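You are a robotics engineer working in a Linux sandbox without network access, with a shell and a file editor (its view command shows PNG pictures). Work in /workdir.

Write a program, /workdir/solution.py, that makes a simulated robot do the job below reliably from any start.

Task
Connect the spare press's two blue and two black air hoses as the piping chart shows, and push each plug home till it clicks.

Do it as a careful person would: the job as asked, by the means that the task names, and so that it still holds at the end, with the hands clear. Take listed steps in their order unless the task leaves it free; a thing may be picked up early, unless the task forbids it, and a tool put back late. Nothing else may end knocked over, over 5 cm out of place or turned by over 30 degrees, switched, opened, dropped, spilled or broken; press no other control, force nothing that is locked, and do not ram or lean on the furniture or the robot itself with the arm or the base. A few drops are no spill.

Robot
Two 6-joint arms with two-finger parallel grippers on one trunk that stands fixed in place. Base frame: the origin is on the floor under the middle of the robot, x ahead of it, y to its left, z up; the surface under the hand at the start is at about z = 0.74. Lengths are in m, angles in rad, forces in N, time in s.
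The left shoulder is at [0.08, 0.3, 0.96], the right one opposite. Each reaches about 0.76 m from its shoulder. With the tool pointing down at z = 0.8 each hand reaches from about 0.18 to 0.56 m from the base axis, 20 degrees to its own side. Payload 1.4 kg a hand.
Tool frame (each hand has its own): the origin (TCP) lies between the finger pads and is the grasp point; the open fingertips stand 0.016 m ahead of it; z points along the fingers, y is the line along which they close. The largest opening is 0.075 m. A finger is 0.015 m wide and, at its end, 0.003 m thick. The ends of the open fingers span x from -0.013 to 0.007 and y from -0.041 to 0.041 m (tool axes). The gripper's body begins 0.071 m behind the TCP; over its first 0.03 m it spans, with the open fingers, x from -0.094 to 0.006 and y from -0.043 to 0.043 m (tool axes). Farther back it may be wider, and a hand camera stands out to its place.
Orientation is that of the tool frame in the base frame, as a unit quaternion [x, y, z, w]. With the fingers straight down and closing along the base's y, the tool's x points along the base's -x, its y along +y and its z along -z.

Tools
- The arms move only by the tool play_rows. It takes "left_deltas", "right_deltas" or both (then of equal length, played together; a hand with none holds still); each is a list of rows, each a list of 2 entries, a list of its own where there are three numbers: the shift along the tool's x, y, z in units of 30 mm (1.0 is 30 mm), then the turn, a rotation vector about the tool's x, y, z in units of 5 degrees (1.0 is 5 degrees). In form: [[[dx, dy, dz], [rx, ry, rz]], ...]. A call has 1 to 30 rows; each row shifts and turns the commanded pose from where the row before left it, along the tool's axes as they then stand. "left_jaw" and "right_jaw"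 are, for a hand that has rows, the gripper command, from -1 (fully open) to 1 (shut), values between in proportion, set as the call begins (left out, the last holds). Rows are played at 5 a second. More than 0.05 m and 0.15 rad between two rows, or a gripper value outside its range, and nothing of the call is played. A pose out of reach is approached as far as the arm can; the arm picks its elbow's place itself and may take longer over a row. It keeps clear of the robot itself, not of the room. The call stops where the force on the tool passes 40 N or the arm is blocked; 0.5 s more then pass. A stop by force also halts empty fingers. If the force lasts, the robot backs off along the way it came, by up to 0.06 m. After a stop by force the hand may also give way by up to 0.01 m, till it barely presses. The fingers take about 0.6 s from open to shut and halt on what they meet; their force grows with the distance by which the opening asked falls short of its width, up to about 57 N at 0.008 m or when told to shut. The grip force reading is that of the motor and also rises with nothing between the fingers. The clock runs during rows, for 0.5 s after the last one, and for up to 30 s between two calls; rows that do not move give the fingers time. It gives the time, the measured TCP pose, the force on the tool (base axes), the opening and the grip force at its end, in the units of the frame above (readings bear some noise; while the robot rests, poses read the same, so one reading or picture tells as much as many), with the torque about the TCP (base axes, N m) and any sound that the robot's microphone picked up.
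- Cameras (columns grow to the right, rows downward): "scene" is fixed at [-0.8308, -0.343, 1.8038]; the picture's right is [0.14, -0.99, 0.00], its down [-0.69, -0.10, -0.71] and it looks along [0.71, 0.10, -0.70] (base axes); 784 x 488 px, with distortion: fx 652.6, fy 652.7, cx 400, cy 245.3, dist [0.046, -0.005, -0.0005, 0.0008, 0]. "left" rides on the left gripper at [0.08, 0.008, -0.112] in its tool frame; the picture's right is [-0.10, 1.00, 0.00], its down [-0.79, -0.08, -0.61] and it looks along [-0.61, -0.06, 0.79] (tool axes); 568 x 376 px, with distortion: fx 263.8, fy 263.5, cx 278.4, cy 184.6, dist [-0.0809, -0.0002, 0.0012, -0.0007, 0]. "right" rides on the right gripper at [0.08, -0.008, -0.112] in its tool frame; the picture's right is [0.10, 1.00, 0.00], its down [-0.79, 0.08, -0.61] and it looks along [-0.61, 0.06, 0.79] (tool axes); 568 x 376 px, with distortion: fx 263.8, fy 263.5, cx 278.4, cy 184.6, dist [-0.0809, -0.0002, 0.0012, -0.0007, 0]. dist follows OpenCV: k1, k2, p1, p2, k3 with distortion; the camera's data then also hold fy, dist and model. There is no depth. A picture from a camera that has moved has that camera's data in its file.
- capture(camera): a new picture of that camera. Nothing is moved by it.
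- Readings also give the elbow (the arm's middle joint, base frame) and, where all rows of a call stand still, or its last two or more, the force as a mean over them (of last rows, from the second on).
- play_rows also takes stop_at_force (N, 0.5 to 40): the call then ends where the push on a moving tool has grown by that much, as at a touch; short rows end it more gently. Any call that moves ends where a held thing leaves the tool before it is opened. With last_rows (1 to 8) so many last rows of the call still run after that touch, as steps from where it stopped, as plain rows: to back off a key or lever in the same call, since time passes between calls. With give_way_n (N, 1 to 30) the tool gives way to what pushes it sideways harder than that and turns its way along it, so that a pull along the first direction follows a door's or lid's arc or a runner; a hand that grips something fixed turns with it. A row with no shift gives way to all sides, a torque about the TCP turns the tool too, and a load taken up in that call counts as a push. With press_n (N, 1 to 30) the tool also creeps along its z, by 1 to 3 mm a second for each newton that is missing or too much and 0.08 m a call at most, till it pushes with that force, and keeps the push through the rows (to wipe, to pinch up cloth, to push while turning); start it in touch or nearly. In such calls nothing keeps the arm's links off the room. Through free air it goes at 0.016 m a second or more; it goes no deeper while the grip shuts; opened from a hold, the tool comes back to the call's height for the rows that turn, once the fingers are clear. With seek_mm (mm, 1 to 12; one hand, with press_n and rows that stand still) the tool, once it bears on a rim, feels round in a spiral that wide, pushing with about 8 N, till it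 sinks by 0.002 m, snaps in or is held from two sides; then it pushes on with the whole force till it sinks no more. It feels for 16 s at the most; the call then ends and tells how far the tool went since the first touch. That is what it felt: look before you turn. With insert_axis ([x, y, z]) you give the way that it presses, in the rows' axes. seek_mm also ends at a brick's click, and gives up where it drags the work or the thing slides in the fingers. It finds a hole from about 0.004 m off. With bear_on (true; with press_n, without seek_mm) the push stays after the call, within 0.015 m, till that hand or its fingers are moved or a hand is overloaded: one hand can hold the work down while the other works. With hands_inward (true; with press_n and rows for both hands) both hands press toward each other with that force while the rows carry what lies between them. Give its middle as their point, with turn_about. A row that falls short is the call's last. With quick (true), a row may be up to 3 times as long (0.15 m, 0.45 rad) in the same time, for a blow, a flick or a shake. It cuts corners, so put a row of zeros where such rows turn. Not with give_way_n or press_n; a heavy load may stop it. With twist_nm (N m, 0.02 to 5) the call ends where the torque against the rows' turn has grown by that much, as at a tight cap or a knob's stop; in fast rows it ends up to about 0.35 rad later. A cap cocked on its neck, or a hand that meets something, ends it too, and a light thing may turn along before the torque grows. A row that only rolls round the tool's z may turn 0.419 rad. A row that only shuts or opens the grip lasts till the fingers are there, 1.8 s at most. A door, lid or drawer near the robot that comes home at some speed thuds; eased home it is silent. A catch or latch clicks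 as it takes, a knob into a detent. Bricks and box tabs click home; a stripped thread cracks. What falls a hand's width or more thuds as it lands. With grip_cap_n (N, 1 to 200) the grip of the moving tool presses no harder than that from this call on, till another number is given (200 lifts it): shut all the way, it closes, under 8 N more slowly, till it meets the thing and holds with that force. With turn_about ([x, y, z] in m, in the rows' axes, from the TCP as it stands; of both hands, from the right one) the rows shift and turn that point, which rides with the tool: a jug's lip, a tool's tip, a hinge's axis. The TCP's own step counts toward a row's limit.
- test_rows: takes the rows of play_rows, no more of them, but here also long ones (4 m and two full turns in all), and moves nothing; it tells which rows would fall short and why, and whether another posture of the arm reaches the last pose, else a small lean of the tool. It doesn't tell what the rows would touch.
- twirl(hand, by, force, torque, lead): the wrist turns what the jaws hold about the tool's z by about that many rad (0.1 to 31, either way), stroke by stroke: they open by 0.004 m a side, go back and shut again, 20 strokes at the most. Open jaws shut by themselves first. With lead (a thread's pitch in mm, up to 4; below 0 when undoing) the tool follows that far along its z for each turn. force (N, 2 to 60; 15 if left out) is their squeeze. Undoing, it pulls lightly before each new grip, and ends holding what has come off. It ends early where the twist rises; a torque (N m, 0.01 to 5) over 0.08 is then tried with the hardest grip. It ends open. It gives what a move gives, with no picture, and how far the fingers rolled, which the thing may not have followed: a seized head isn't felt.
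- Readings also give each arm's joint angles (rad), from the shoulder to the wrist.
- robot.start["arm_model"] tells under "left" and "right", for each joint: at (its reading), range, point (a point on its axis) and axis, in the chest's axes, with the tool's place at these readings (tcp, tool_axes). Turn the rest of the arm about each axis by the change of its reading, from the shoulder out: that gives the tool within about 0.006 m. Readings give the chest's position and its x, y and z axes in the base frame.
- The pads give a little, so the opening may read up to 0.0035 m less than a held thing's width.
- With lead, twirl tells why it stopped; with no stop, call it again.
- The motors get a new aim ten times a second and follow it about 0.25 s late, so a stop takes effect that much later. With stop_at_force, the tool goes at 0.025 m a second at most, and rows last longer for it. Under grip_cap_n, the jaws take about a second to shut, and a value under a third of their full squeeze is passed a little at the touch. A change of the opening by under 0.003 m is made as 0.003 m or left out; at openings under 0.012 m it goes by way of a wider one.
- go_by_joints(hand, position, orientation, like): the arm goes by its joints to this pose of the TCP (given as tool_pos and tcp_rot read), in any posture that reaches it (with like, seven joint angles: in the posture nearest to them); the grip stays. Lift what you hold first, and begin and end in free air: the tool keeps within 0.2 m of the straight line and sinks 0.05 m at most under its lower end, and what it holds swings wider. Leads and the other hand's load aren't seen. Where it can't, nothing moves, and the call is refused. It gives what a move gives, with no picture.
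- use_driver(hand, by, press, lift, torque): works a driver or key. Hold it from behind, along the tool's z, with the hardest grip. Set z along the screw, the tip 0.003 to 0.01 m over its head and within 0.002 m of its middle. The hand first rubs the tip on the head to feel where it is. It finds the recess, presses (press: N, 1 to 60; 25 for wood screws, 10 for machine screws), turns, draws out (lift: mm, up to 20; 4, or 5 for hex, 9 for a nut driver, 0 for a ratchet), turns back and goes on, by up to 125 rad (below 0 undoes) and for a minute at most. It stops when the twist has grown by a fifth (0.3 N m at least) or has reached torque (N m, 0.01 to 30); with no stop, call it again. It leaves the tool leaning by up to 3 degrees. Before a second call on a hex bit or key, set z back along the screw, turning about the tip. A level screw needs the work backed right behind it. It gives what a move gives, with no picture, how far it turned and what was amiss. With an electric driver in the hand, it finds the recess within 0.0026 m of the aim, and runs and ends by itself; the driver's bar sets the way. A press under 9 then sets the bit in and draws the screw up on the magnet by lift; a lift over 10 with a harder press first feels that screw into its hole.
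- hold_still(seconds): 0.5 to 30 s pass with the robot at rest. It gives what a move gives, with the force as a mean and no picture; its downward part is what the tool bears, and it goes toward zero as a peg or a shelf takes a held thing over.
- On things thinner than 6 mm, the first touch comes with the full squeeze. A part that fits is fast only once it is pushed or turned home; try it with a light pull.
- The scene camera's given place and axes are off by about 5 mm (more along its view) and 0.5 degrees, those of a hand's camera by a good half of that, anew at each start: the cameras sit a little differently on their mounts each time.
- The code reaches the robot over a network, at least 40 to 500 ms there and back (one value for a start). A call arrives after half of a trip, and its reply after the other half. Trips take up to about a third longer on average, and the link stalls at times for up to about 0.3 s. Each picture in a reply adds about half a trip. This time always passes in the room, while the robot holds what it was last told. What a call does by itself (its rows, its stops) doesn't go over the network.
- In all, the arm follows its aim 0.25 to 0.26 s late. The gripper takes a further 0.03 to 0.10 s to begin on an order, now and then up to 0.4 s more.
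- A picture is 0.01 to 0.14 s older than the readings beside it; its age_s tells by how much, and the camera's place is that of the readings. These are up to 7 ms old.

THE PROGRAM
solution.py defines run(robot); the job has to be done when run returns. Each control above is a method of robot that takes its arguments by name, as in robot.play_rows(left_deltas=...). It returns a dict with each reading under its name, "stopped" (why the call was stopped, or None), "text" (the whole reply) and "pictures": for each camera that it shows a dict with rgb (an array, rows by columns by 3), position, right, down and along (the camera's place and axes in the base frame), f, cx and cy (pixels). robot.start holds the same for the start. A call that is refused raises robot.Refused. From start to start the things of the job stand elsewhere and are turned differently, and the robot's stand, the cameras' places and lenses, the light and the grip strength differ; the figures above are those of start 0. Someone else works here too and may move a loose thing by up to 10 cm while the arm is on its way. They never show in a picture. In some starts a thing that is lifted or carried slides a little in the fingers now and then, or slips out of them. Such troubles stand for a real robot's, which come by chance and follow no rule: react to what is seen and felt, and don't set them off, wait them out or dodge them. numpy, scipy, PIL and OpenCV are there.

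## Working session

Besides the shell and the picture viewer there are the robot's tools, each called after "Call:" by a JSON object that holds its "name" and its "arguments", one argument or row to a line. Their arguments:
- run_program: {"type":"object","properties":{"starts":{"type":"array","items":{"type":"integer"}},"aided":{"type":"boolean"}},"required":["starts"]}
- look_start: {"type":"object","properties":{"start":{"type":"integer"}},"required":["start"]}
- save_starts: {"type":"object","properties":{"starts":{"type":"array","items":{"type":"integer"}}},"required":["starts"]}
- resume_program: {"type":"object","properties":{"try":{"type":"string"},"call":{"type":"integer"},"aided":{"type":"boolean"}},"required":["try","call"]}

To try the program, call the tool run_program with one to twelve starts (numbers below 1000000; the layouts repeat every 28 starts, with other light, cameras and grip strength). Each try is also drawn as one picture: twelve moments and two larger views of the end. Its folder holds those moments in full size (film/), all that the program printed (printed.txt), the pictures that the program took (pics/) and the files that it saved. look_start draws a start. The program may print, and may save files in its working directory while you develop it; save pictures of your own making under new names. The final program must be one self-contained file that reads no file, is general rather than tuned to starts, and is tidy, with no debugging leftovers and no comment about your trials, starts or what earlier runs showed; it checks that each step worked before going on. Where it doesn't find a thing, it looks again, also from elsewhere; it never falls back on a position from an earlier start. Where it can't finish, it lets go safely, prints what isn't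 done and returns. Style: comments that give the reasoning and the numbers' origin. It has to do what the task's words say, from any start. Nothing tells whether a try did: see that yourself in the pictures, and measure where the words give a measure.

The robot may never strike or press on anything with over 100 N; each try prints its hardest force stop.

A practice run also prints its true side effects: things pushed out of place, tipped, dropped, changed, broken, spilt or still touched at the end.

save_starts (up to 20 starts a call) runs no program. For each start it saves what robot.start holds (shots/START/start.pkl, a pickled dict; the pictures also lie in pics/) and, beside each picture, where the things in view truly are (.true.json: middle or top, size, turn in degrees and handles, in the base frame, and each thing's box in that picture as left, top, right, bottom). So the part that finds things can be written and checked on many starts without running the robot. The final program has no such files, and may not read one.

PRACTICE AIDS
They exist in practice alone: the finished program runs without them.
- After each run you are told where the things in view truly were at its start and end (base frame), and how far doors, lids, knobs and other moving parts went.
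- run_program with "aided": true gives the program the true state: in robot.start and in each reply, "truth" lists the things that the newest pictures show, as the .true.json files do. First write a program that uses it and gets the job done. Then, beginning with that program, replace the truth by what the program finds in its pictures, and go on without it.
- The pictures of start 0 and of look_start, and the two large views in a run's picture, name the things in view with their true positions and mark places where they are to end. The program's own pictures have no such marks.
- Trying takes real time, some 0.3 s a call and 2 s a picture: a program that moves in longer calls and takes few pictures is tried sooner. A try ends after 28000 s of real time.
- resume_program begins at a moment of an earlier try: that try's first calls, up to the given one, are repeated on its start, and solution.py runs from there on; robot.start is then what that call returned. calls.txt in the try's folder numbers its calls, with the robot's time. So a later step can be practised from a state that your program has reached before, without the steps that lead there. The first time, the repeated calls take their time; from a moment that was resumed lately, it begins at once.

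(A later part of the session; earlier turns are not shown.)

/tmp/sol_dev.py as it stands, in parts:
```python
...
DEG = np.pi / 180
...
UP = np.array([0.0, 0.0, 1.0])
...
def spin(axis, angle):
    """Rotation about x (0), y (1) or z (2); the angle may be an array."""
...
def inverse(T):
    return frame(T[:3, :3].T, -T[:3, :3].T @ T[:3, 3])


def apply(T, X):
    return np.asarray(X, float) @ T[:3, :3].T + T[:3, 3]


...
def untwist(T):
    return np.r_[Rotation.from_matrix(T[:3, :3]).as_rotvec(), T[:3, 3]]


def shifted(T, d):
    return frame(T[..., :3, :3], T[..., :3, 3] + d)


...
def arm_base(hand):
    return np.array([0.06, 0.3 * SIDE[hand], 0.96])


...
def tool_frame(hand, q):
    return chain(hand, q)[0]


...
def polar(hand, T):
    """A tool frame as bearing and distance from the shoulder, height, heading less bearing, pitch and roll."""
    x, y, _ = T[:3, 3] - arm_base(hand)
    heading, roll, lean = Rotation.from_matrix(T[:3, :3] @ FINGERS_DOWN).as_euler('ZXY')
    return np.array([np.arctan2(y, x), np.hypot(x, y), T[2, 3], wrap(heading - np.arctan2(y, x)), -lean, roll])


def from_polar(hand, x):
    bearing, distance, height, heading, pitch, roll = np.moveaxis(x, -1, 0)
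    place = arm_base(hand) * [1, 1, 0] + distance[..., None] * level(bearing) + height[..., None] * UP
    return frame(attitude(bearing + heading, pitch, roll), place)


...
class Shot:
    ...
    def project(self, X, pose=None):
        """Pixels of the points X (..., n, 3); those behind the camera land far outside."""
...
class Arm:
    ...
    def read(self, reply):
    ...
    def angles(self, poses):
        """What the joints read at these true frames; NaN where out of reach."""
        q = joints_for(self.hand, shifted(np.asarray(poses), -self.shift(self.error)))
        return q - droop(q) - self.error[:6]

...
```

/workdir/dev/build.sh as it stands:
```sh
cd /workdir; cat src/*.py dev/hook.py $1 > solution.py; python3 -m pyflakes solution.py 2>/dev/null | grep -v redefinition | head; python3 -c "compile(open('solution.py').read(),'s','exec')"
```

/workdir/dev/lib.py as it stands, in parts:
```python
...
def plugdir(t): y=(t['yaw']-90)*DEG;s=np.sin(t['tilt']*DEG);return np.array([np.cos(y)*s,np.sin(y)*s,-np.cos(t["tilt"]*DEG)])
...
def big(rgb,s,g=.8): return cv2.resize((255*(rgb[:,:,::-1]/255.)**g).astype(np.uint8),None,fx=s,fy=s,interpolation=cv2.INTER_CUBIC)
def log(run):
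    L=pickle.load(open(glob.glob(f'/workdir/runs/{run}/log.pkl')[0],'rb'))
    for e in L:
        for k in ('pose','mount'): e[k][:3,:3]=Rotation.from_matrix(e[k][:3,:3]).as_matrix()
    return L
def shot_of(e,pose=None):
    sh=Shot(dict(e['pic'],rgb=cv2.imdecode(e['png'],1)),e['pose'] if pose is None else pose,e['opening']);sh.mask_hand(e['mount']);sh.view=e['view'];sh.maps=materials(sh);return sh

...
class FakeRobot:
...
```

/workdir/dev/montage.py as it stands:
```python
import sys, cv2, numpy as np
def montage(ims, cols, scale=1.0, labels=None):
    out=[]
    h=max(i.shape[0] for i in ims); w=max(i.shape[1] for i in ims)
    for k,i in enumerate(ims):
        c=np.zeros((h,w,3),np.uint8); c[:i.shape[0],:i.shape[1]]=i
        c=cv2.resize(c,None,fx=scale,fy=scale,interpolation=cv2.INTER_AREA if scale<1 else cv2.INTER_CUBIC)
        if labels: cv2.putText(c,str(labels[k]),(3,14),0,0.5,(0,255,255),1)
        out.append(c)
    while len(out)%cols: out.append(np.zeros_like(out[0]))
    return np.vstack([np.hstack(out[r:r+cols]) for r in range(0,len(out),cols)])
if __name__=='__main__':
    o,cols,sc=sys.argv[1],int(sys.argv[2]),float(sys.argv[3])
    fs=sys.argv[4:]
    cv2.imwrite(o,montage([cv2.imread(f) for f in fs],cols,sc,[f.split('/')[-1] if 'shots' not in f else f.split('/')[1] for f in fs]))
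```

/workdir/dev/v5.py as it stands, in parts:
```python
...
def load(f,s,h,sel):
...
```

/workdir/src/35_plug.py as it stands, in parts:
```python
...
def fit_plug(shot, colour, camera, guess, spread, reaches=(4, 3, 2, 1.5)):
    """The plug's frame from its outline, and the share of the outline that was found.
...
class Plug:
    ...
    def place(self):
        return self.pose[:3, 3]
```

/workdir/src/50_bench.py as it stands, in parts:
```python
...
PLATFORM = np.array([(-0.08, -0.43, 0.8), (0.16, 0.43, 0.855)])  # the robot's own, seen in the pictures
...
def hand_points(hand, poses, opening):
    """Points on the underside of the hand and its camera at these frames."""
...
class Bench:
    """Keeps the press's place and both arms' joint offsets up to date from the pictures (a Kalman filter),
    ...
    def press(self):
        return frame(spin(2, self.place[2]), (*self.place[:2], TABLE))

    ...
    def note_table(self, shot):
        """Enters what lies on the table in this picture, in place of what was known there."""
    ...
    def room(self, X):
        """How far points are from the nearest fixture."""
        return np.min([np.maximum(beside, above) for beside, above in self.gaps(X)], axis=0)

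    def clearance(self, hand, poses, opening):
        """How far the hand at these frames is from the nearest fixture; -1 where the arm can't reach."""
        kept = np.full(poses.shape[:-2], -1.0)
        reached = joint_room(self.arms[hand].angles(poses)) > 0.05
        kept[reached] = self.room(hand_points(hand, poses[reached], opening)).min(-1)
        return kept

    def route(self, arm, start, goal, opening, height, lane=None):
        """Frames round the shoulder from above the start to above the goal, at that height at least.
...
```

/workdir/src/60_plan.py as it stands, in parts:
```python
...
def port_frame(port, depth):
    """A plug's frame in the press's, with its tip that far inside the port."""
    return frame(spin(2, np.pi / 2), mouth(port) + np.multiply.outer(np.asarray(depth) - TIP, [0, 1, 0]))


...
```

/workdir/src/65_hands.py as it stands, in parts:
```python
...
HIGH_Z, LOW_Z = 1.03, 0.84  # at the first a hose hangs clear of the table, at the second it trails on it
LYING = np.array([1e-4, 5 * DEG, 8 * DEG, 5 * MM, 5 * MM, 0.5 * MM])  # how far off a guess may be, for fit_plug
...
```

View /workdir/runs/024_start0/film.png

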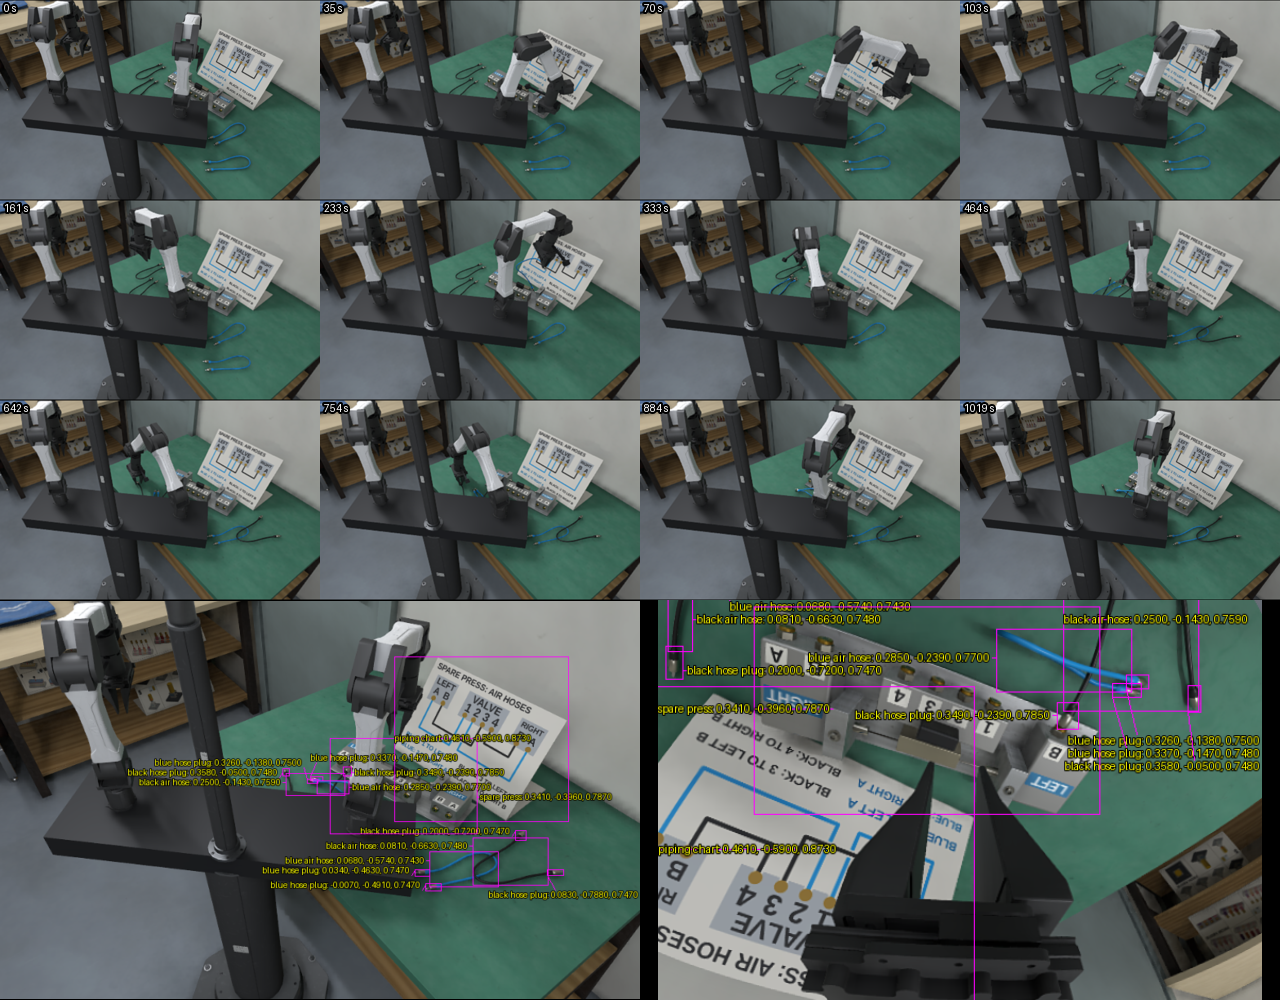

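```bash
cd /workdir && cat > dev/q1.py <<'E'
exec(open('dev/lib.py').read())
L=log('024_start0')
for n in (268,476):
    e=[e for e in L if e['n']==n][0]
    b=Bench(FakeRobot(0));b.place=e['place'];b.chart=b.press;a=b.arms['right'];a.error=e['error'];a.q=e['q'];a.held=e['held'];a.opening=.012
    goal=b.press@port_frame('3',-.012)@inverse(a.held)
    P=b.route(a,a.pose,shifted(goal,.05*UP),.012,LOW_Z,.11)
    print('goal',goal[:3,3],b.clearance('right',goal[None],.014))
    for T in P:
        x=polar('right',T);X=hand_points('right',T[None],.012)[0]
        r=b.room(X);i=r.argmin()
        print(T[:3,3].round(3),'dist %.3f'%x[1],(x[[0,3,4,5]]/DEG).round(),a.angles(T).round(2),'room %.3f'%r[i],i,X[i].round(3))
E
python3 dev/q1.py; grep -h "robot's body" runs/003_start2/printed.txt runs/007_start2/printed.txt runs/011_start2/printed.txt runs/015_start13/printed.txt | cut -c1-250 | head -8
```

```text
goal [ 0.2449 -0.3604  0.7957] [0.0199]
[ 0.422 -0.086  0.84 ] dist 0.420 [ 31. -30.  12.  -0.] [ 0.52  0.63  1.53  0.79 -0.07 -0.45] room 0.087 11 [ 0.405 -0.117  0.891]
[ 0.42  -0.112  0.84 ] dist 0.406 [ 28. -29.  11.  -0.] [ 0.47  0.58  1.61  0.76 -0.07 -0.43] room 0.071 9 [ 0.406 -0.136  0.876]
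[ 0.344 -0.171  0.84 ] dist 0.312 [ 24. -28.  11.  -0.] [ 0.41  0.27  2.08  0.61 -0.06 -0.41] room 0.041 29 [ 0.366 -0.179  0.847]
[ 0.33  -0.194  0.84 ] dist 0.290 [ 21. -27.  11.  -0.] [ 0.36  0.19  2.18  0.59 -0.06 -0.39] room 0.041 29 [ 0.352 -0.204  0.847]
[ 0.314 -0.215  0.84 ] dist 0.268 [ 18. -25.  11.  -0.] [ 0.3   0.12  2.27  0.58 -0.05 -0.37] room 0.043 29 [ 0.336 -0.226  0.846]
[ 0.305 -0.233  0.84 ] dist 0.254 [ 15. -24.  11.  -0.] [ 0.25  0.07  2.32  0.57 -0.05 -0.35] room 0.043 29 [ 0.326 -0.244  0.846]
[ 0.294 -0.249  0.84 ] dist 0.240 [ 12. -23.  11.  -0.] [ 0.19  0.02  2.38  0.57 -0.04 -0.33] room 0.047 29 [ 0.315 -0.261  0.846]
[ 0.29  -0.262  0.84 ] dist 0.234 [  9. -22.  11.  -0.] [ 0.14 -0.    2.4   0.57 -0.04 -0.31] room 0.045 29 [ 0.311 -0.275  0.846]
[ 0.278 -0.276  0.84 ] dist 0.219 [  6. -21.  11.  -0.] [ 0.08 -0.06  2.45  0.58 -0.03 -0.28] room 0.044 29 [ 0.298 -0.289  0.846]
[ 0.273 -0.288  0.84 ] dist 0.213 [  3. -20.  11.  -0.] [ 0.03 -0.08  2.47  0.58 -0.03 -0.26] room 0.042 29 [ 0.292 -0.302  0.846]
[ 0.267 -0.299  0.84 ] dist 0.207 [  0. -19.  11.  -0.] [-0.03 -0.1   2.49  0.58 -0.02 -0.24] room 0.038 116 [ 0.148 -0.259  0.936]
[ 0.261 -0.31   0.84 ] dist 0.201 [ -3. -18.  10.  -0.] [-0.08 -0.13  2.51  0.59 -0.02 -0.22] room 0.033 116 [ 0.143 -0.266  0.936]
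[ 0.254 -0.32   1.023] dist 0.195 [ -6. -16.  10.  -0.] [-0.14 -0.27  1.86  1.38 -0.02 -0.2 ] room 0.028 114 [ 0.138 -0.289  1.12 ]
[ 0.247 -0.329  1.023] dist 0.189 [ -9. -15.  10.  -0.] [-0.19 -0.29  1.87  1.38 -0.01 -0.18] room 0.022 114 [ 0.132 -0.295  1.121]
[ 0.247 -0.34   1.023] dist 0.191 [-12. -14.  10.  -0.] [-0.24 -0.28  1.87  1.38 -0.01 -0.16] room 0.023 114 [ 0.133 -0.301  1.121]
[ 0.238 -0.348  1.023] dist 0.185 [-15. -13.  10.  -0.] [-0.3  -0.3   1.88  1.39 -0.   -0.14] room 0.020 116 [ 0.128 -0.289  1.12 ]
[ 0.245 -0.36   1.023] dist 0.195 [-18. -12.  10.   0.] [-0.35 -0.26  1.85  1.38  0.   -0.12] room 0.025 114 [ 0.135 -0.315  1.121]
goal [ 0.2422 -0.3579  0.7929] [0.0085]
[ 0.352 -0.056  0.84 ] dist 0.381 [ 40. -15.   7.   1.] [ 0.68  0.57  1.64  0.81  0.01 -0.2 ] room 0.089 119 [ 0.249 -0.09   0.933]
[ 0.357 -0.078  0.84 ] dist 0.370 [ 37. -15.   7.   1.] [ 0.62  0.52  1.71  0.77  0.01 -0.19] room 0.088 116 [ 0.246 -0.124  0.943]
[ 0.36  -0.101  0.84 ] dist 0.360 [ 34. -15.   7.   1.] [ 0.57  0.48  1.78  0.74  0.01 -0.19] room 0.076 0 [ 0.358 -0.111  0.823]
[ 0.361 -0.124  0.84 ] dist 0.349 [ 30. -15.   8.   0.] [ 0.51  0.44  1.84  0.72  0.   -0.19] room 0.068 8 [ 0.357 -0.147  0.871]
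[ 0.354 -0.149  0.84 ] dist 0.331 [ 27. -14.   8.   0.] [ 0.45  0.37  1.94  0.68  0.   -0.18] room 0.053 31 [ 0.385 -0.151  0.858]
[ 0.338 -0.177  0.84 ] dist 0.304 [ 24. -14.   9.   0.] [ 0.4   0.28  2.07  0.63  0.   -0.18] room 0.042 29 [ 0.362 -0.18   0.845]
[ 0.32  -0.202  0.84 ] dist 0.278 [ 21. -14.   9.   0.] [ 0.34  0.18  2.2   0.6  -0.   -0.18] room 0.045 29 [ 0.343 -0.207  0.846]
[ 0.315 -0.219  0.84 ] dist 0.267 [ 18. -14.  10.   0.] [ 0.29  0.14  2.25  0.59 -0.   -0.17] room 0.041 29 [ 0.338 -0.226  0.846]
[ 0.301 -0.238  0.84 ] dist 0.249 [ 14. -14.  10.   0.] [ 0.23  0.07  2.33  0.57 -0.   -0.17] room 0.042 29 [ 0.323 -0.246  0.846]
[ 0.293 -0.254  0.84 ] dist 0.238 [ 11. -14.  11.   0.] [ 0.17  0.02  2.38  0.56 -0.01 -0.17] room 0.046 29 [ 0.316 -0.263  0.846]
[ 0.285 -0.269  0.84 ] dist 0.227 [  8. -13.  11.   0.] [ 0.12 -0.03  2.42  0.55 -0.01 -0.16] room 0.043 29 [ 0.307 -0.278  0.846]
[ 0.276 -0.282  1.03 ] dist 0.217 [  5. -13.  12.   0.] [ 0.06 -0.21  1.79  1.36 -0.01 -0.16] room 0.040 116 [ 0.15  -0.263  1.123]
[ 0.266 -0.294  1.031] dist 0.206 [  2. -13.  12.   0.] [ 0.   -0.25  1.82  1.37 -0.01 -0.16] room 0.031 116 [ 0.141 -0.269  1.123]
[ 0.264 -0.306  1.032] dist 0.204 [ -2. -13.  12.   0.] [-0.05 -0.26  1.83  1.37 -0.01 -0.15] room 0.029 116 [ 0.139 -0.274  1.123]
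[ 0.253 -0.316  1.043] dist 0.193 [ -5. -13.  13.   0.] [-0.11 -0.3   1.8   1.41 -0.01 -0.15] room 0.027 115 [ 0.137 -0.293  1.123]
[ 0.249 -0.327  1.043] dist 0.191 [ -8. -13.  13.   0.] [-0.16 -0.31  1.81  1.41 -0.02 -0.15] room 0.024 115 [ 0.134 -0.297  1.122]
[ 0.245 -0.337  1.043] dist 0.188 [-11. -13.  14.   0.] [-0.22 -0.33  1.82  1.41 -0.02 -0.14] room 0.021 115 [ 0.131 -0.301  1.121]
[ 0.24  -0.346  1.043] dist 0.186 [-14. -12.  14.   0.] [-0.27 -0.34  1.83  1.41 -0.02 -0.14] room 0.020 115 [ 0.128 -0.304  1.12 ]
[ 0.242 -0.358  1.043] dist 0.191 [-18. -12.  15.   0.] [-0.33 -0.33  1.83  1.39 -0.02 -0.14] room 0.022 115 [ 0.132 -0.309  1.119]
== test {'stopped': None, 'right hand would fall short': "row 2 (row 2: the arm would meet the robot's body; short by 0.036 m and 0.0 rad; no clear posture reaches the last pose from here)", 'pictures': []}
TEXT right hand would fall short: row 2 (row 2: the arm would meet the robot's body; short by 0.036 m and 0.0 rad; no clear posture reaches the last pose from here)
right hand would fall short: row 3 (row 3: the arm would meet the robot's body; short by 0.046 m and 0.0 rad; no clear posture reaches the last pose from here)
right hand would fall short: row 3 (row 3: the arm would meet the robot's body; short by 0.133 m and 0.0 rad; no clear posture reaches the last pose from here)
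right hand would fall short: row 3 (row 3: the arm would meet the robot's body; short by 0.079 m and 0.0 rad; no clear posture reaches the last pose from here)
right hand would fall short: row 2, 3 (row 2: the arm would meet the robot's body; short by 0.055 m and 0.0 rad; no clear posture reaches the last pose from here)
right hand would fall short: row 3 (row 3: the arm would meet the robot's body; short by 0.156 m and 0.0 rad; no clear posture reaches the last pose from here)
[ -6.   0. -25.] dq [-2.  2. 16.  1. -4. -3.] e [  -9.  126.   86.  313. -104.    2.] tau [-0.14  7.18  4.69  2.12 -0.66  0.01] F [ 0.4   0.2  19.7   0.01 -0.37  0.01] ["left hand out of reach, approached as far as the arm can: row 7 (row 7: the arm 
```

```bash
cd /workdir && cut -c1-200 runs/024_start2/log.txt | head -60
```

```text
[23] room wanted (0.0, 0.0)
[43] scan u(261,-288,173)0.1 u(183,-186,128)0.0 u(304,-289,177)0.3 u(218,-214,156)0.0 a(-341,2,-13)0.0 a(-304,-112,-23)0.0 a(-381,7,-8)0.0 a(-268,-128,-28)0.1
[43] choose LEFT A (False, None) of 4 bend 1
[43] take blue (218,-214,156) left flip 1 pitch 24 roll -10 crowd 0.01
[55]   touch True [ 0.5 -3.1  8.2]
[66]   touch True [ 3.6 -6.8  8. ]
[74]   touch True [ 0.2 -3.1 13.3]
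[82]   touch True [ 0.4 -2.6 12.4]
[84] SETBACK the fingers hold no plug, or more than one ['step', '<genexpr>', 'separate', 'bring', 'take'] openings [0.0, 0.0199]
[85]   release, last F None
[112] scan a(-376,-1,-4)0.0 a(-263,-133,-26)0.0 a(-301,-118,-21)0.0 a(-336,-6,-9)0.0 u(305,-288,179)0.4 u(262,-285,177)0.2 u(217,-213,151)0.0 u(186,-184,126)0.1
[112] choose LEFT A (False, None) of 4 bend 1
[112] take blue (262,-285,177) right flip 1 pitch -10 roll 0 crowd 0.17
[125]   touch True [ 1.9  0.2 -1. ]
[129]  held [ 0.3 -0.1 10.3] tilt 9.1 true (-1, 0.785) w 0.0123 bias [0.9 0.1 1.8] faces [ 15. -15.] crowd 0.02
[129] lay (-40,-159,-44) (True,)
[139]   touch True [1.5 1.8 0.9]
[139]   release, last F None
[158] scan u(-48,-161,-43)0.4 a(-380,2,-6)0.0 a(-340,-2,-11)0.0 u(-228,-143,17)0.1 u(-57,-313,-165)0.4 a(-265,-130,-28)0.0 a(-301,-112,-19)0.2 u(70,-254,-130)0.3
[158] choose RIGHT A (False, None) of 1 bend 1
[158] take blue (-57,-313,-165) right flip 1 pitch -10 roll 0 crowd 0.40
[163] SETBACK the plug is not where it was ['<genexpr>', 'separate', 'bring', 'take', 'sight'] openings [0.0199, 0.0304]
[164]   release, last F None
[189] scan u(-233,-144,19)0.5 a(-307,-115,-21)0.0 a(-384,2,-6)0.0 a(-344,-1,-11)0.0 u(-58,-311,-165)0.7 a(-268,-131,-32)0.0 u(-49,-158,-36)0.6 u(66,-255,-128)0.7
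[189] choose RIGHT A (False, None) of 1 bend 1
[189] take blue (-58,-311,-165) right flip 1 pitch -10 roll 0 crowd 0.68
[195] SETBACK the plug is not where it was ['<genexpr>', 'separate', 'bring', 'take', 'sight'] openings [0.0199, 0.0273]
[196]   release, last F None
[216] scan a(-336,0,-10)0.1 a(-376,5,-6)0.2 u(68,-250,-128)0.6 u(-228,-142,18)0.2 u(-56,-307,-165)0.5 a(-265,-128,-28)0.1 a(-304,-112,-21)0.1 u(-44,-157,-42)0.2
[216] choose RIGHT A (False, None) of 1 bend 1
[216] take blue (-56,-307,-165) right flip 1 pitch -10 roll 0 crowd 0.48
[222] SETBACK the plug is not where it was ['<genexpr>', 'separate', 'bring', 'take', 'sight'] openings [0.0199, 0.0304]
[223]   release, last F None
[247] scan a(-304,-113,-21)0.0 a(-381,1,-6)0.0 u(-53,-312,-171)0.1 u(-224,-147,23)0.0 u(72,-255,-126)0.2 a(-336,-1,-6)0.2 u(-42,-161,-41)0.0 a(-261,-130,-23)0.2
[247] choose RIGHT A (False, None) of 1 bend 1
[248] take blue (-53,-312,-171) right flip 1 pitch -10 roll 0 crowd 0.12
[253] SETBACK the plug is not where it was ['<genexpr>', 'separate', 'bring', 'take', 'sight'] openings [0.0199, 0.0304]
[254]   release, last F None
[279] scan u(-233,-144,18)0.4 a(-307,-114,-23)0.0 a(-384,4,-6)0.0 u(-60,-313,-169)0.8 a(-344,0,-13)0.0 a(-269,-130,-32)0.0 u(-51,-157,-36)0.6 u(67,-254,-128)0.6
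[279] choose RIGHT A (False, None) of 1 bend 1
[279] take blue (-60,-313,-169) right flip 1 pitch -10 roll 0 crowd 0.84
[285] SETBACK the plug is not where it was ['<genexpr>', 'separate', 'bring', 'take', 'sight'] openings [0.0199, 0.0304]
[286]   release, last F None
```

```bash
cd /workdir && cat > dev/q2.py <<'E'
# true and false plug detections in logged pictures
exec(open('dev/lib.py').read())
rows=[]
for run in sys.argv[1:]:
    L=log(run);b=Bench(FakeRobot(0))
    for e in L:
        if e['place'] is None or e.get('held') is not None or not e['truth']: continue
        b.place=e['place'];b.plugged=e['plugged'];b.loose=[];sh=shot_of(e);b.note_table(sh)
        T=[t for t in e['truth'] if 'plug' in t['name']]
        for p in b.loose:
            d=[np.linalg.norm(t['centre'][:2]-p.place[:2]) if p.colour in t['name'] and plugdir(t)@p.pose[:3,0]>.5 else 1 for t in T]
            ok=min(d,default=1)<.025
            pose,found=fit_plug(sh,p.colour,sh.pose,p.pose,LYING)
            uv=sh.project(p.place[None])[0].astype(int);im=np.pad(big(sh.rgb,1),((50,50),(50,50),(0,0)))[uv[1]+10:uv[1]+90,uv[0]+10:uv[0]+90]
            rows.append(dict(run=run,n=e['n'],ok=ok,colour=p.colour,score=p.score,found=found,crowd=p.crowding,range=p.range,im=im,uv=apply(inverse(b.press),p.place)[:2]))
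pickle.dump(rows,open('/tmp/det.pkl','wb'))
E
time python3 dev/q2.py 024_start0 024_start13 024_start2 023_start2 022_start2 019_start32 019_start39 019_start46 019_start55
cat > dev/q3.py <<'E'
exec(open('dev/lib.py').read())
R=pickle.load(open('/tmp/det.pkl','rb'));F=[r for r in R if not r['ok']];T=[r for r in R if r['ok']]
print(len(T),len(F))
for k in ('score','found','crowd','range'): print(k,np.percentile([r[k] for r in T],[1,5,25,50,95]),np.percentile([r[k] for r in F],[5,25,50,75,95]))
cv2.imwrite('/tmp/a.png',montage([r['im'] for r in F[:60]],10,1.6,['%s %d %d %d'%(r['colour'][2],r['score']*100,r['found']*100,r['range']*100) for r in F[:60]]))
E
python3 dev/q3.py
```

```text
Traceback (most recent call last):
  File "/workdir/dev/q2.py", line 5, in <module>
    L=log(run);b=Bench(FakeRobot(0))
  File "<string>", line 25, in log
IndexError: list index out of range

real	0m36.028s
user	1m5.623s
sys	0m1.081s
Traceback (most recent call last):
  File "/workdir/dev/q3.py", line 2, in <module>
    R=pickle.load(open('/tmp/det.pkl','rb'));F=[r for r in R if not r['ok']];T=[r for r in R if r['ok']]
                  ~~~~^^^^^^^^^^^^^^^^^^^^^
FileNotFoundError: [Errno 2] No such file or directory: '/tmp/det.pkl'
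```

```bash
cd /workdir && ls runs/*/log.pkl | tr '\n' ' '; time python3 dev/q2.py $(ls runs/0{19,2}*/log.pkl | cut -d/ -f2) && python3 dev/q3.py
python3 - <<'E'
exec(open('dev/lib.py').read())
for e in log('024_start2'):
    if 50<e['n']<85: print(e['n'],e['q'].round(2),e['tool'][:3,3].round(3),np.hypot(*(e['tool'][:2,3]-arm_base('left')[:2])).round(3))
E
```

```text
runs/004_start7/log.pkl runs/017_start0/log.pkl runs/017_start13/log.pkl runs/017_start2/log.pkl runs/018_start0/log.pkl runs/018_start10/log.pkl runs/018_start13/log.pkl runs/018_start14/log.pkl runs/018_start2/log.pkl runs/019_start32/log.pkl runs/019_start39/log.pkl runs/019_start46/log.pkl runs/019_start55/log.pkl runs/020_start2/log.pkl runs/021_start2/log.pkl runs/022_start2/log.pkl runs/024_start0/log.pkl runs/024_start13/log.pkl runs/024_start2/log.pkl 1438 67
score [0.7739 0.821  0.9232 0.9766 1.    ] [0.7812 0.8062 0.9703 0.9923 1.    ]
found [0.4898 0.6531 0.8571 0.9184 1.    ] [0.31   0.449  0.8571 0.9061 0.9776]
crowd [0.     0.     0.04   0.2032 1.0873] [0.0076 0.4804 0.5032 0.7109 1.4963]
range [0.1436 0.153  0.3339 0.3698 0.4933] [0.1613 0.3328 0.381  0.4443 0.5078]
56 [-1.1   1.31  0.61  0.81  0.14  0.74] [ 0.318 -0.237  0.761] 0.596
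67 [-1.12  1.19  0.84  0.67  0.15  0.76] [ 0.31  -0.232  0.762] 0.588
75 [-1.12  1.15  0.89  0.67  0.15  0.76] [ 0.309 -0.223  0.764] 0.579
83 [-1.12  1.08  1.02  0.58  0.17  0.78] [ 0.307 -0.216  0.764] 0.572
real	1m22.333s
user	2m32.532s
sys	0m2.893s
```

View /tmp/a.png

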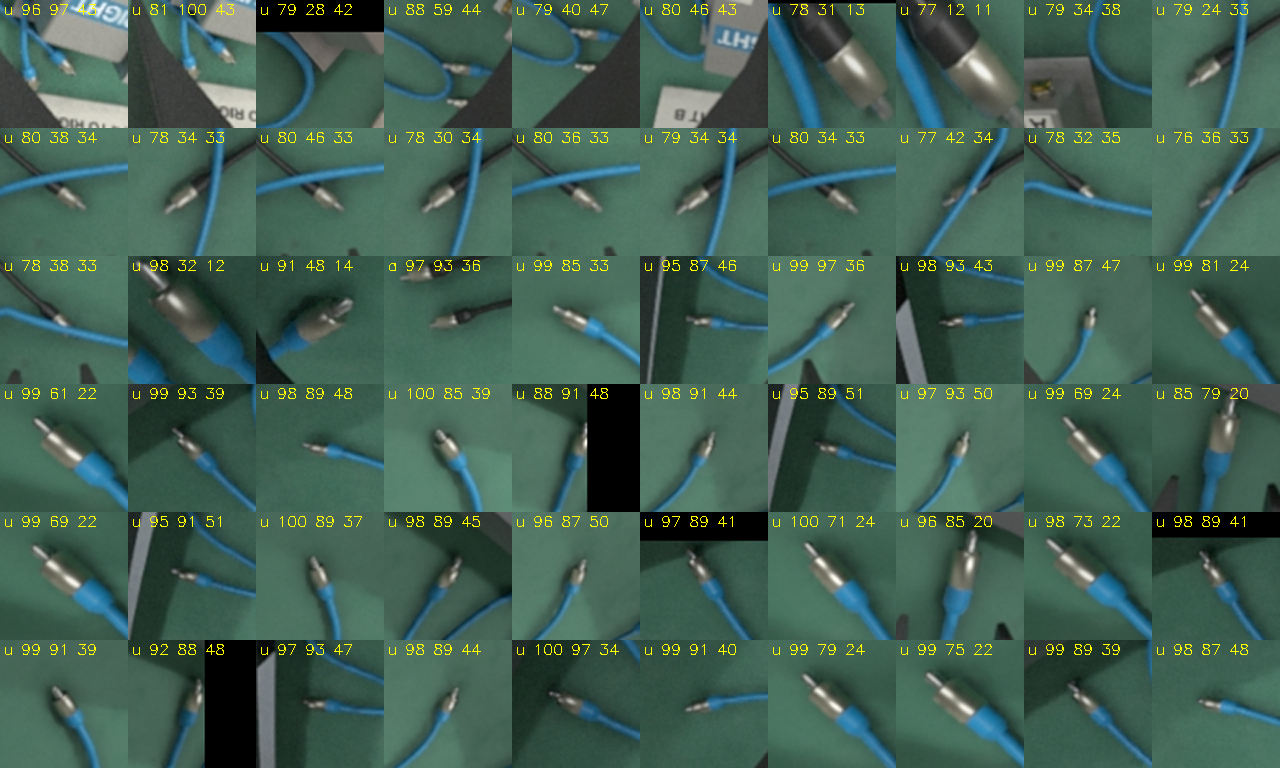

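```bash
cd /workdir && cat > dev/x3.py <<'E'
def run(robot):
    b=Bench(robot);out=[]
    for hand in ('left',):
        a=b.arms[hand];T0=tool_frame(hand,a.q)
        for bearing in (-20,0,20,45,70):
          for rel in (-40,-20,0,20,40):
            for pitch in (0,6,12,18):
                ds=np.arange(.26,.125,-.005)
                P=from_polar(hand,np.array([(bearing*DEG,d,.796,rel*DEG,pitch*DEG,0) for d in ds]))
                F=[T0,shifted(P[0],.12*UP),*P];rows=[]
                for A,B in zip(F,F[1:]):
                    r=untwist(inverse(A)@B);rows.append([(r[3:]/.03).tolist(),(r[:3]/(5*DEG)).tolist()])
                t=robot.test_rows(left_deltas=rows)['text']
                out.append((bearing,rel,pitch,t))
    _pk.dump(out,open('probe.pkl','wb'));print(out[0])
E
sh dev/build.sh dev/x3.py
```

```text
(no output)
```

Call:
{"name": "run_program", "arguments": {
  "starts": [13],
  "aided": true
}}

```text
start 13: the program ran to its end; ended at 7 s after 100 calls; force stops 0; side effects: none; picture: runs/025_start13/film.png
truly, at the start (base frame, m): blue air hose middle [0.359, 0.106, 0.744]; blue hose plug middle [0.292, 0.014, 0.747], turned -49.0 degrees; blue hose plug middle [0.263, 0.046, 0.747], turned -57.0 degrees; blue air hose middle [0.449, 0.292, 0.748]; blue hose plug middle [0.435, 0.18, 0.747], turned -20.0 degrees; blue hose plug middle [0.394, 0.194, 0.748], turned -31.0 degrees; black air hose middle [-0.085, 0.635, 0.744]; black hose plug middle [-0.021, 0.729, 0.747], turned 133.0 degrees; black hose plug middle [0.008, 0.699, 0.747], turned 125.0 degrees; black air hose middle [-0.031, 0.554, 0.744]; black hose plug middle [0.042, 0.641, 0.747], turned 126.0 degrees; black hose plug middle [0.068, 0.608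, 0.747], turned 118.0 degrees; spare press middle [0.247, 0.447, 0.787], turned -49.0 degrees; piping chart middle [0.459, 0.595, 0.873], turned -44.0 degrees
truly, at the end (base frame, m): blue air hose middle [0.359, 0.106, 0.744]; blue hose plug middle [0.292, 0.014, 0.747], turned -49.0 degrees; blue hose plug middle [0.263, 0.046, 0.747], turned -57.0 degrees; blue air hose middle [0.449, 0.292, 0.748]; blue hose plug middle [0.435, 0.18, 0.747], turned -20.0 degrees; blue hose plug middle [0.394, 0.194, 0.748], turned -31.0 degrees; black air hose middle [-0.085, 0.635, 0.744]; black hose plug middle [-0.021, 0.729, 0.747], turned 133.0 degrees; black hose plug middle [0.008, 0.699, 0.747], turned 125.0 degrees; black air hose middle [-0.031, 0.554, 0.744]; black hose plug middle [0.042, 0.641, 0.747], turned 126.0 degrees; black hose plug middle [0.068, 0.608, 0.747], turned 118.0 degrees; spare press middle [0.247, 0.447, 0.787], turned -49.0 degrees; piping chart middle [0.459, 0.595, 0.873], turned -44.0 degrees
(-20, -40, 0, "left hand would fall short: row 21, 22, 23, 24, 25, 26, 27, 28 (row 21: the arm would meet the robot's body; short by 0.007 m and 0.0 rad; no clear posture reaches the last pose from here)")
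```

```bash
cd /workdir && cat > dev/q4.py <<'E'
exec(open('dev/lib.py').read())
import re
out=pickle.load(open('runs/025_start13/probe.pkl','rb'));b=Bench(FakeRobot(13));ds=np.arange(.26,.125,-.005)
line=''
for bearing,rel,pitch,t in out:
    m=re.search(r'row (\d+)',t);lim=ds[max(int(m.group(1))-3,0)] if m else 0
    P=from_polar('left',np.array([(bearing*DEG,d,.796,rel*DEG,pitch*DEG,0) for d in ds]))
    X=hand_points('left',P,.075);r=b.room(X).min(-1);mine=ds[np.argmax(r<0)] if (r<0).any() else 0
    line+=' %3d/%3d%s'%(lim*1e3,mine*1e3,'' if 'body' in t else '*')
    if pitch==18:
        line+=' |'
        if rel==40: print(bearing,line);line=''
E
python3 dev/q4.py
```

```text
-20  169/164 174/169 179/169 179/174 | 159/149 164/154 169/159 174/169 | 154/154 154/169 164/179 179/189 | 149/154 149/169 164/179 184/189 | 139/134 144/139 149/144 169/154 |
0  149/144 154/144 159/149 164/159 |   0/144* 139/159 149/169 164/174 | 154/154 154/164 169/174 179/184 | 149/144 149/159 159/169 174/174 | 144/144 149/144 154/149 159/159 |
20  139/134 144/139 149/144 154/154 |   0/154* 144/169 164/179 184/189 | 154/154 154/169 169/179 184/189 | 154/149 159/154 164/159 174/169 | 169/164 174/169 174/169 179/174 |
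45  149/144 164/149 174/154 184/164 | 144/149 169/154 179/159 204/164 | 159/174 179/184 184/194 199/204 | 174/164 184/164 194/164 204/174 | 194/184 199/189 209/199 219/209 |
70  204/194 204/199 209/204 214/209 | 184/179 194/179 199/189 214/194 | 164/159 174/169 199/179 224/189 | 149/154 154/169 169/179 179/189 | 169/164 174/169 184/174 189/184 |
```

```bash
cd /workdir && cat > dev/q5.py <<'E'
exec(open('dev/lib.py').read())
import re
from scipy.optimize import differential_evolution
out=pickle.load(open('runs/025_start13/probe.pkl','rb'));ds=np.arange(.26,.125,-.005)
PP=[];lims=[]
for bearing,rel,pitch,t in out:
    m=re.search(r'row (\d+)',t);lims.append(ds[max(int(m.group(1))-3,0)] if m else .125)
    PP.append(from_polar('left',np.array([(bearing*DEG,d,.796,rel*DEG,pitch*DEG,0) for d in ds])))
PP=np.array(PP);lims=np.array(lims)
X0=hand_points('left',PP,.075)
def inside(X,lo,hi): return ((X>lo)&(X<hi)).all(-1).any(-1)
base=inside(np.delete(X0,np.s_[-20:-3],axis=2),*PLATFORM)
def model(p):
    cx,cz,a,w,c,hx,hy,py,pz,px=p
    C=np.array([(cx,0,cz)])+np.array([(x*a,y*w,z*c) for x in (-1,0,1) for y in (-1,0,1) for z in (-1,0,1)])@spin(1,-37.7*DEG).T
    X=C@np.swapaxes(PP[...,:3,:3],-1,-2)+PP[...,None,:3,3]
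    hit=base|inside(X,*PLATFORM)|inside(X,(.06-hx,.3-hy,0),(.06+hx,.3+hy,1.1))|inside(X,(.06-px,.3-py,0),(.06+px,.3+py,pz))
    return np.where(hit.any(1),ds[hit.argmax(1)],.125)
r=differential_evolution(lambda p:np.abs(model(p)-lims).mean(),[(.075,.095),(-.13,-.11),(.015,.03),(.015,.03),(.008,.02),(.025,.06),(.03,.07),(.05,.11),(.855,.9),(.025,.06)],maxiter=120,popsize=10,seed=0,tol=1e-4,polish=False)
print(r.x,r.fun);print(((model(r.x)-lims)*1e3).round().astype(int).reshape(5,-1))
E
time python3 dev/q5.py
```

```text
[ 0.0793 -0.1227  0.0206  0.0273  0.0157  0.0277  0.0608  0.0882  0.8867  0.0253] 0.006550000000000004
[[ -5  -5 -10  -5 -10 -10 -10  -5 -15   0   0  -5 -10   0   0 -10   0   0   0   0]
 [ -5 -10 -10  -5  10   5   5   0 -25 -10 -15 -15 -15  -5  -5 -10   0  -5  -5   0]
 [  0   0   0  15  15   5   0 -10 -15   0  -5 -10  -5  -5  -5  -5  -5  -5  -5  -5]
 [ -5   0   0  -5  10   0   5   0   0  -5   0   0 -10 -20 -30 -30 -10 -10 -10 -10]
 [-10  -5  -5  -5  -5  -5   5   5   0   5   0  -5  10   5 -10 -15  -5  -5 -10  -5]]
real	1m14.757s
user	1m14.795s
sys	0m0.072s
```

```bash
cd /workdir && python3 - <<'E'
s=open('dev/q5.py').read()
s=s[:s.index('def model')]+'''
X=X0[:,:,-20:-3]
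base=base|inside(X,*PLATFORM)
def model(p):
    hx,hy,py,pz,px=p
    hit=base|inside(X,(.06-hx,.3-hy,0),(.06+hx,.3+hy,1.1))|inside(X,(.06-px,.3-py,0),(.06+px,.3+py,pz))
    return np.where(hit.any(1),ds[hit.argmax(1)],.125)
def loss(p): d=model(p)-lims;return np.where(d<0,-2*d,d).mean()
r=differential_evolution(loss,[(.025,.06),(.03,.08),(.05,.11),(.855,.9),(.025,.06)],maxiter=60,popsize=10,seed=0,tol=1e-4,polish=False)
print(r.x,r.fun);print(((model(r.x)-lims)*1e3).round().astype(int).reshape(5,-1))
'''
exec(s)
E
```

```text
[0.0461 0.0479 0.0996 0.8882 0.0274] 0.010550000000000009
[[ -5  -5 -10  -5 -10 -10 -10  -5   0  10  10   5   0  15  10   0  -5  -5   0  -5]
 [ -5 -10 -10  -5  20  15  15   5  -5   5   0   0  -5   5   5  -5   0  -5  -5   0]
 [ -5  -5   0  10  25  20  10   0   0  10   5   0  -5  -5  -5  -5  -5  -5  -5  -5]
 [ -5   0   0   0   0   5  10   5  10   0   5   0 -10 -20 -30 -30 -10 -10 -10 -10]
 [-10  -5  -5  -5  -5   0   5   5  -5  15  15   5   5  10  10   0  -5  -5 -10  -5]]
```

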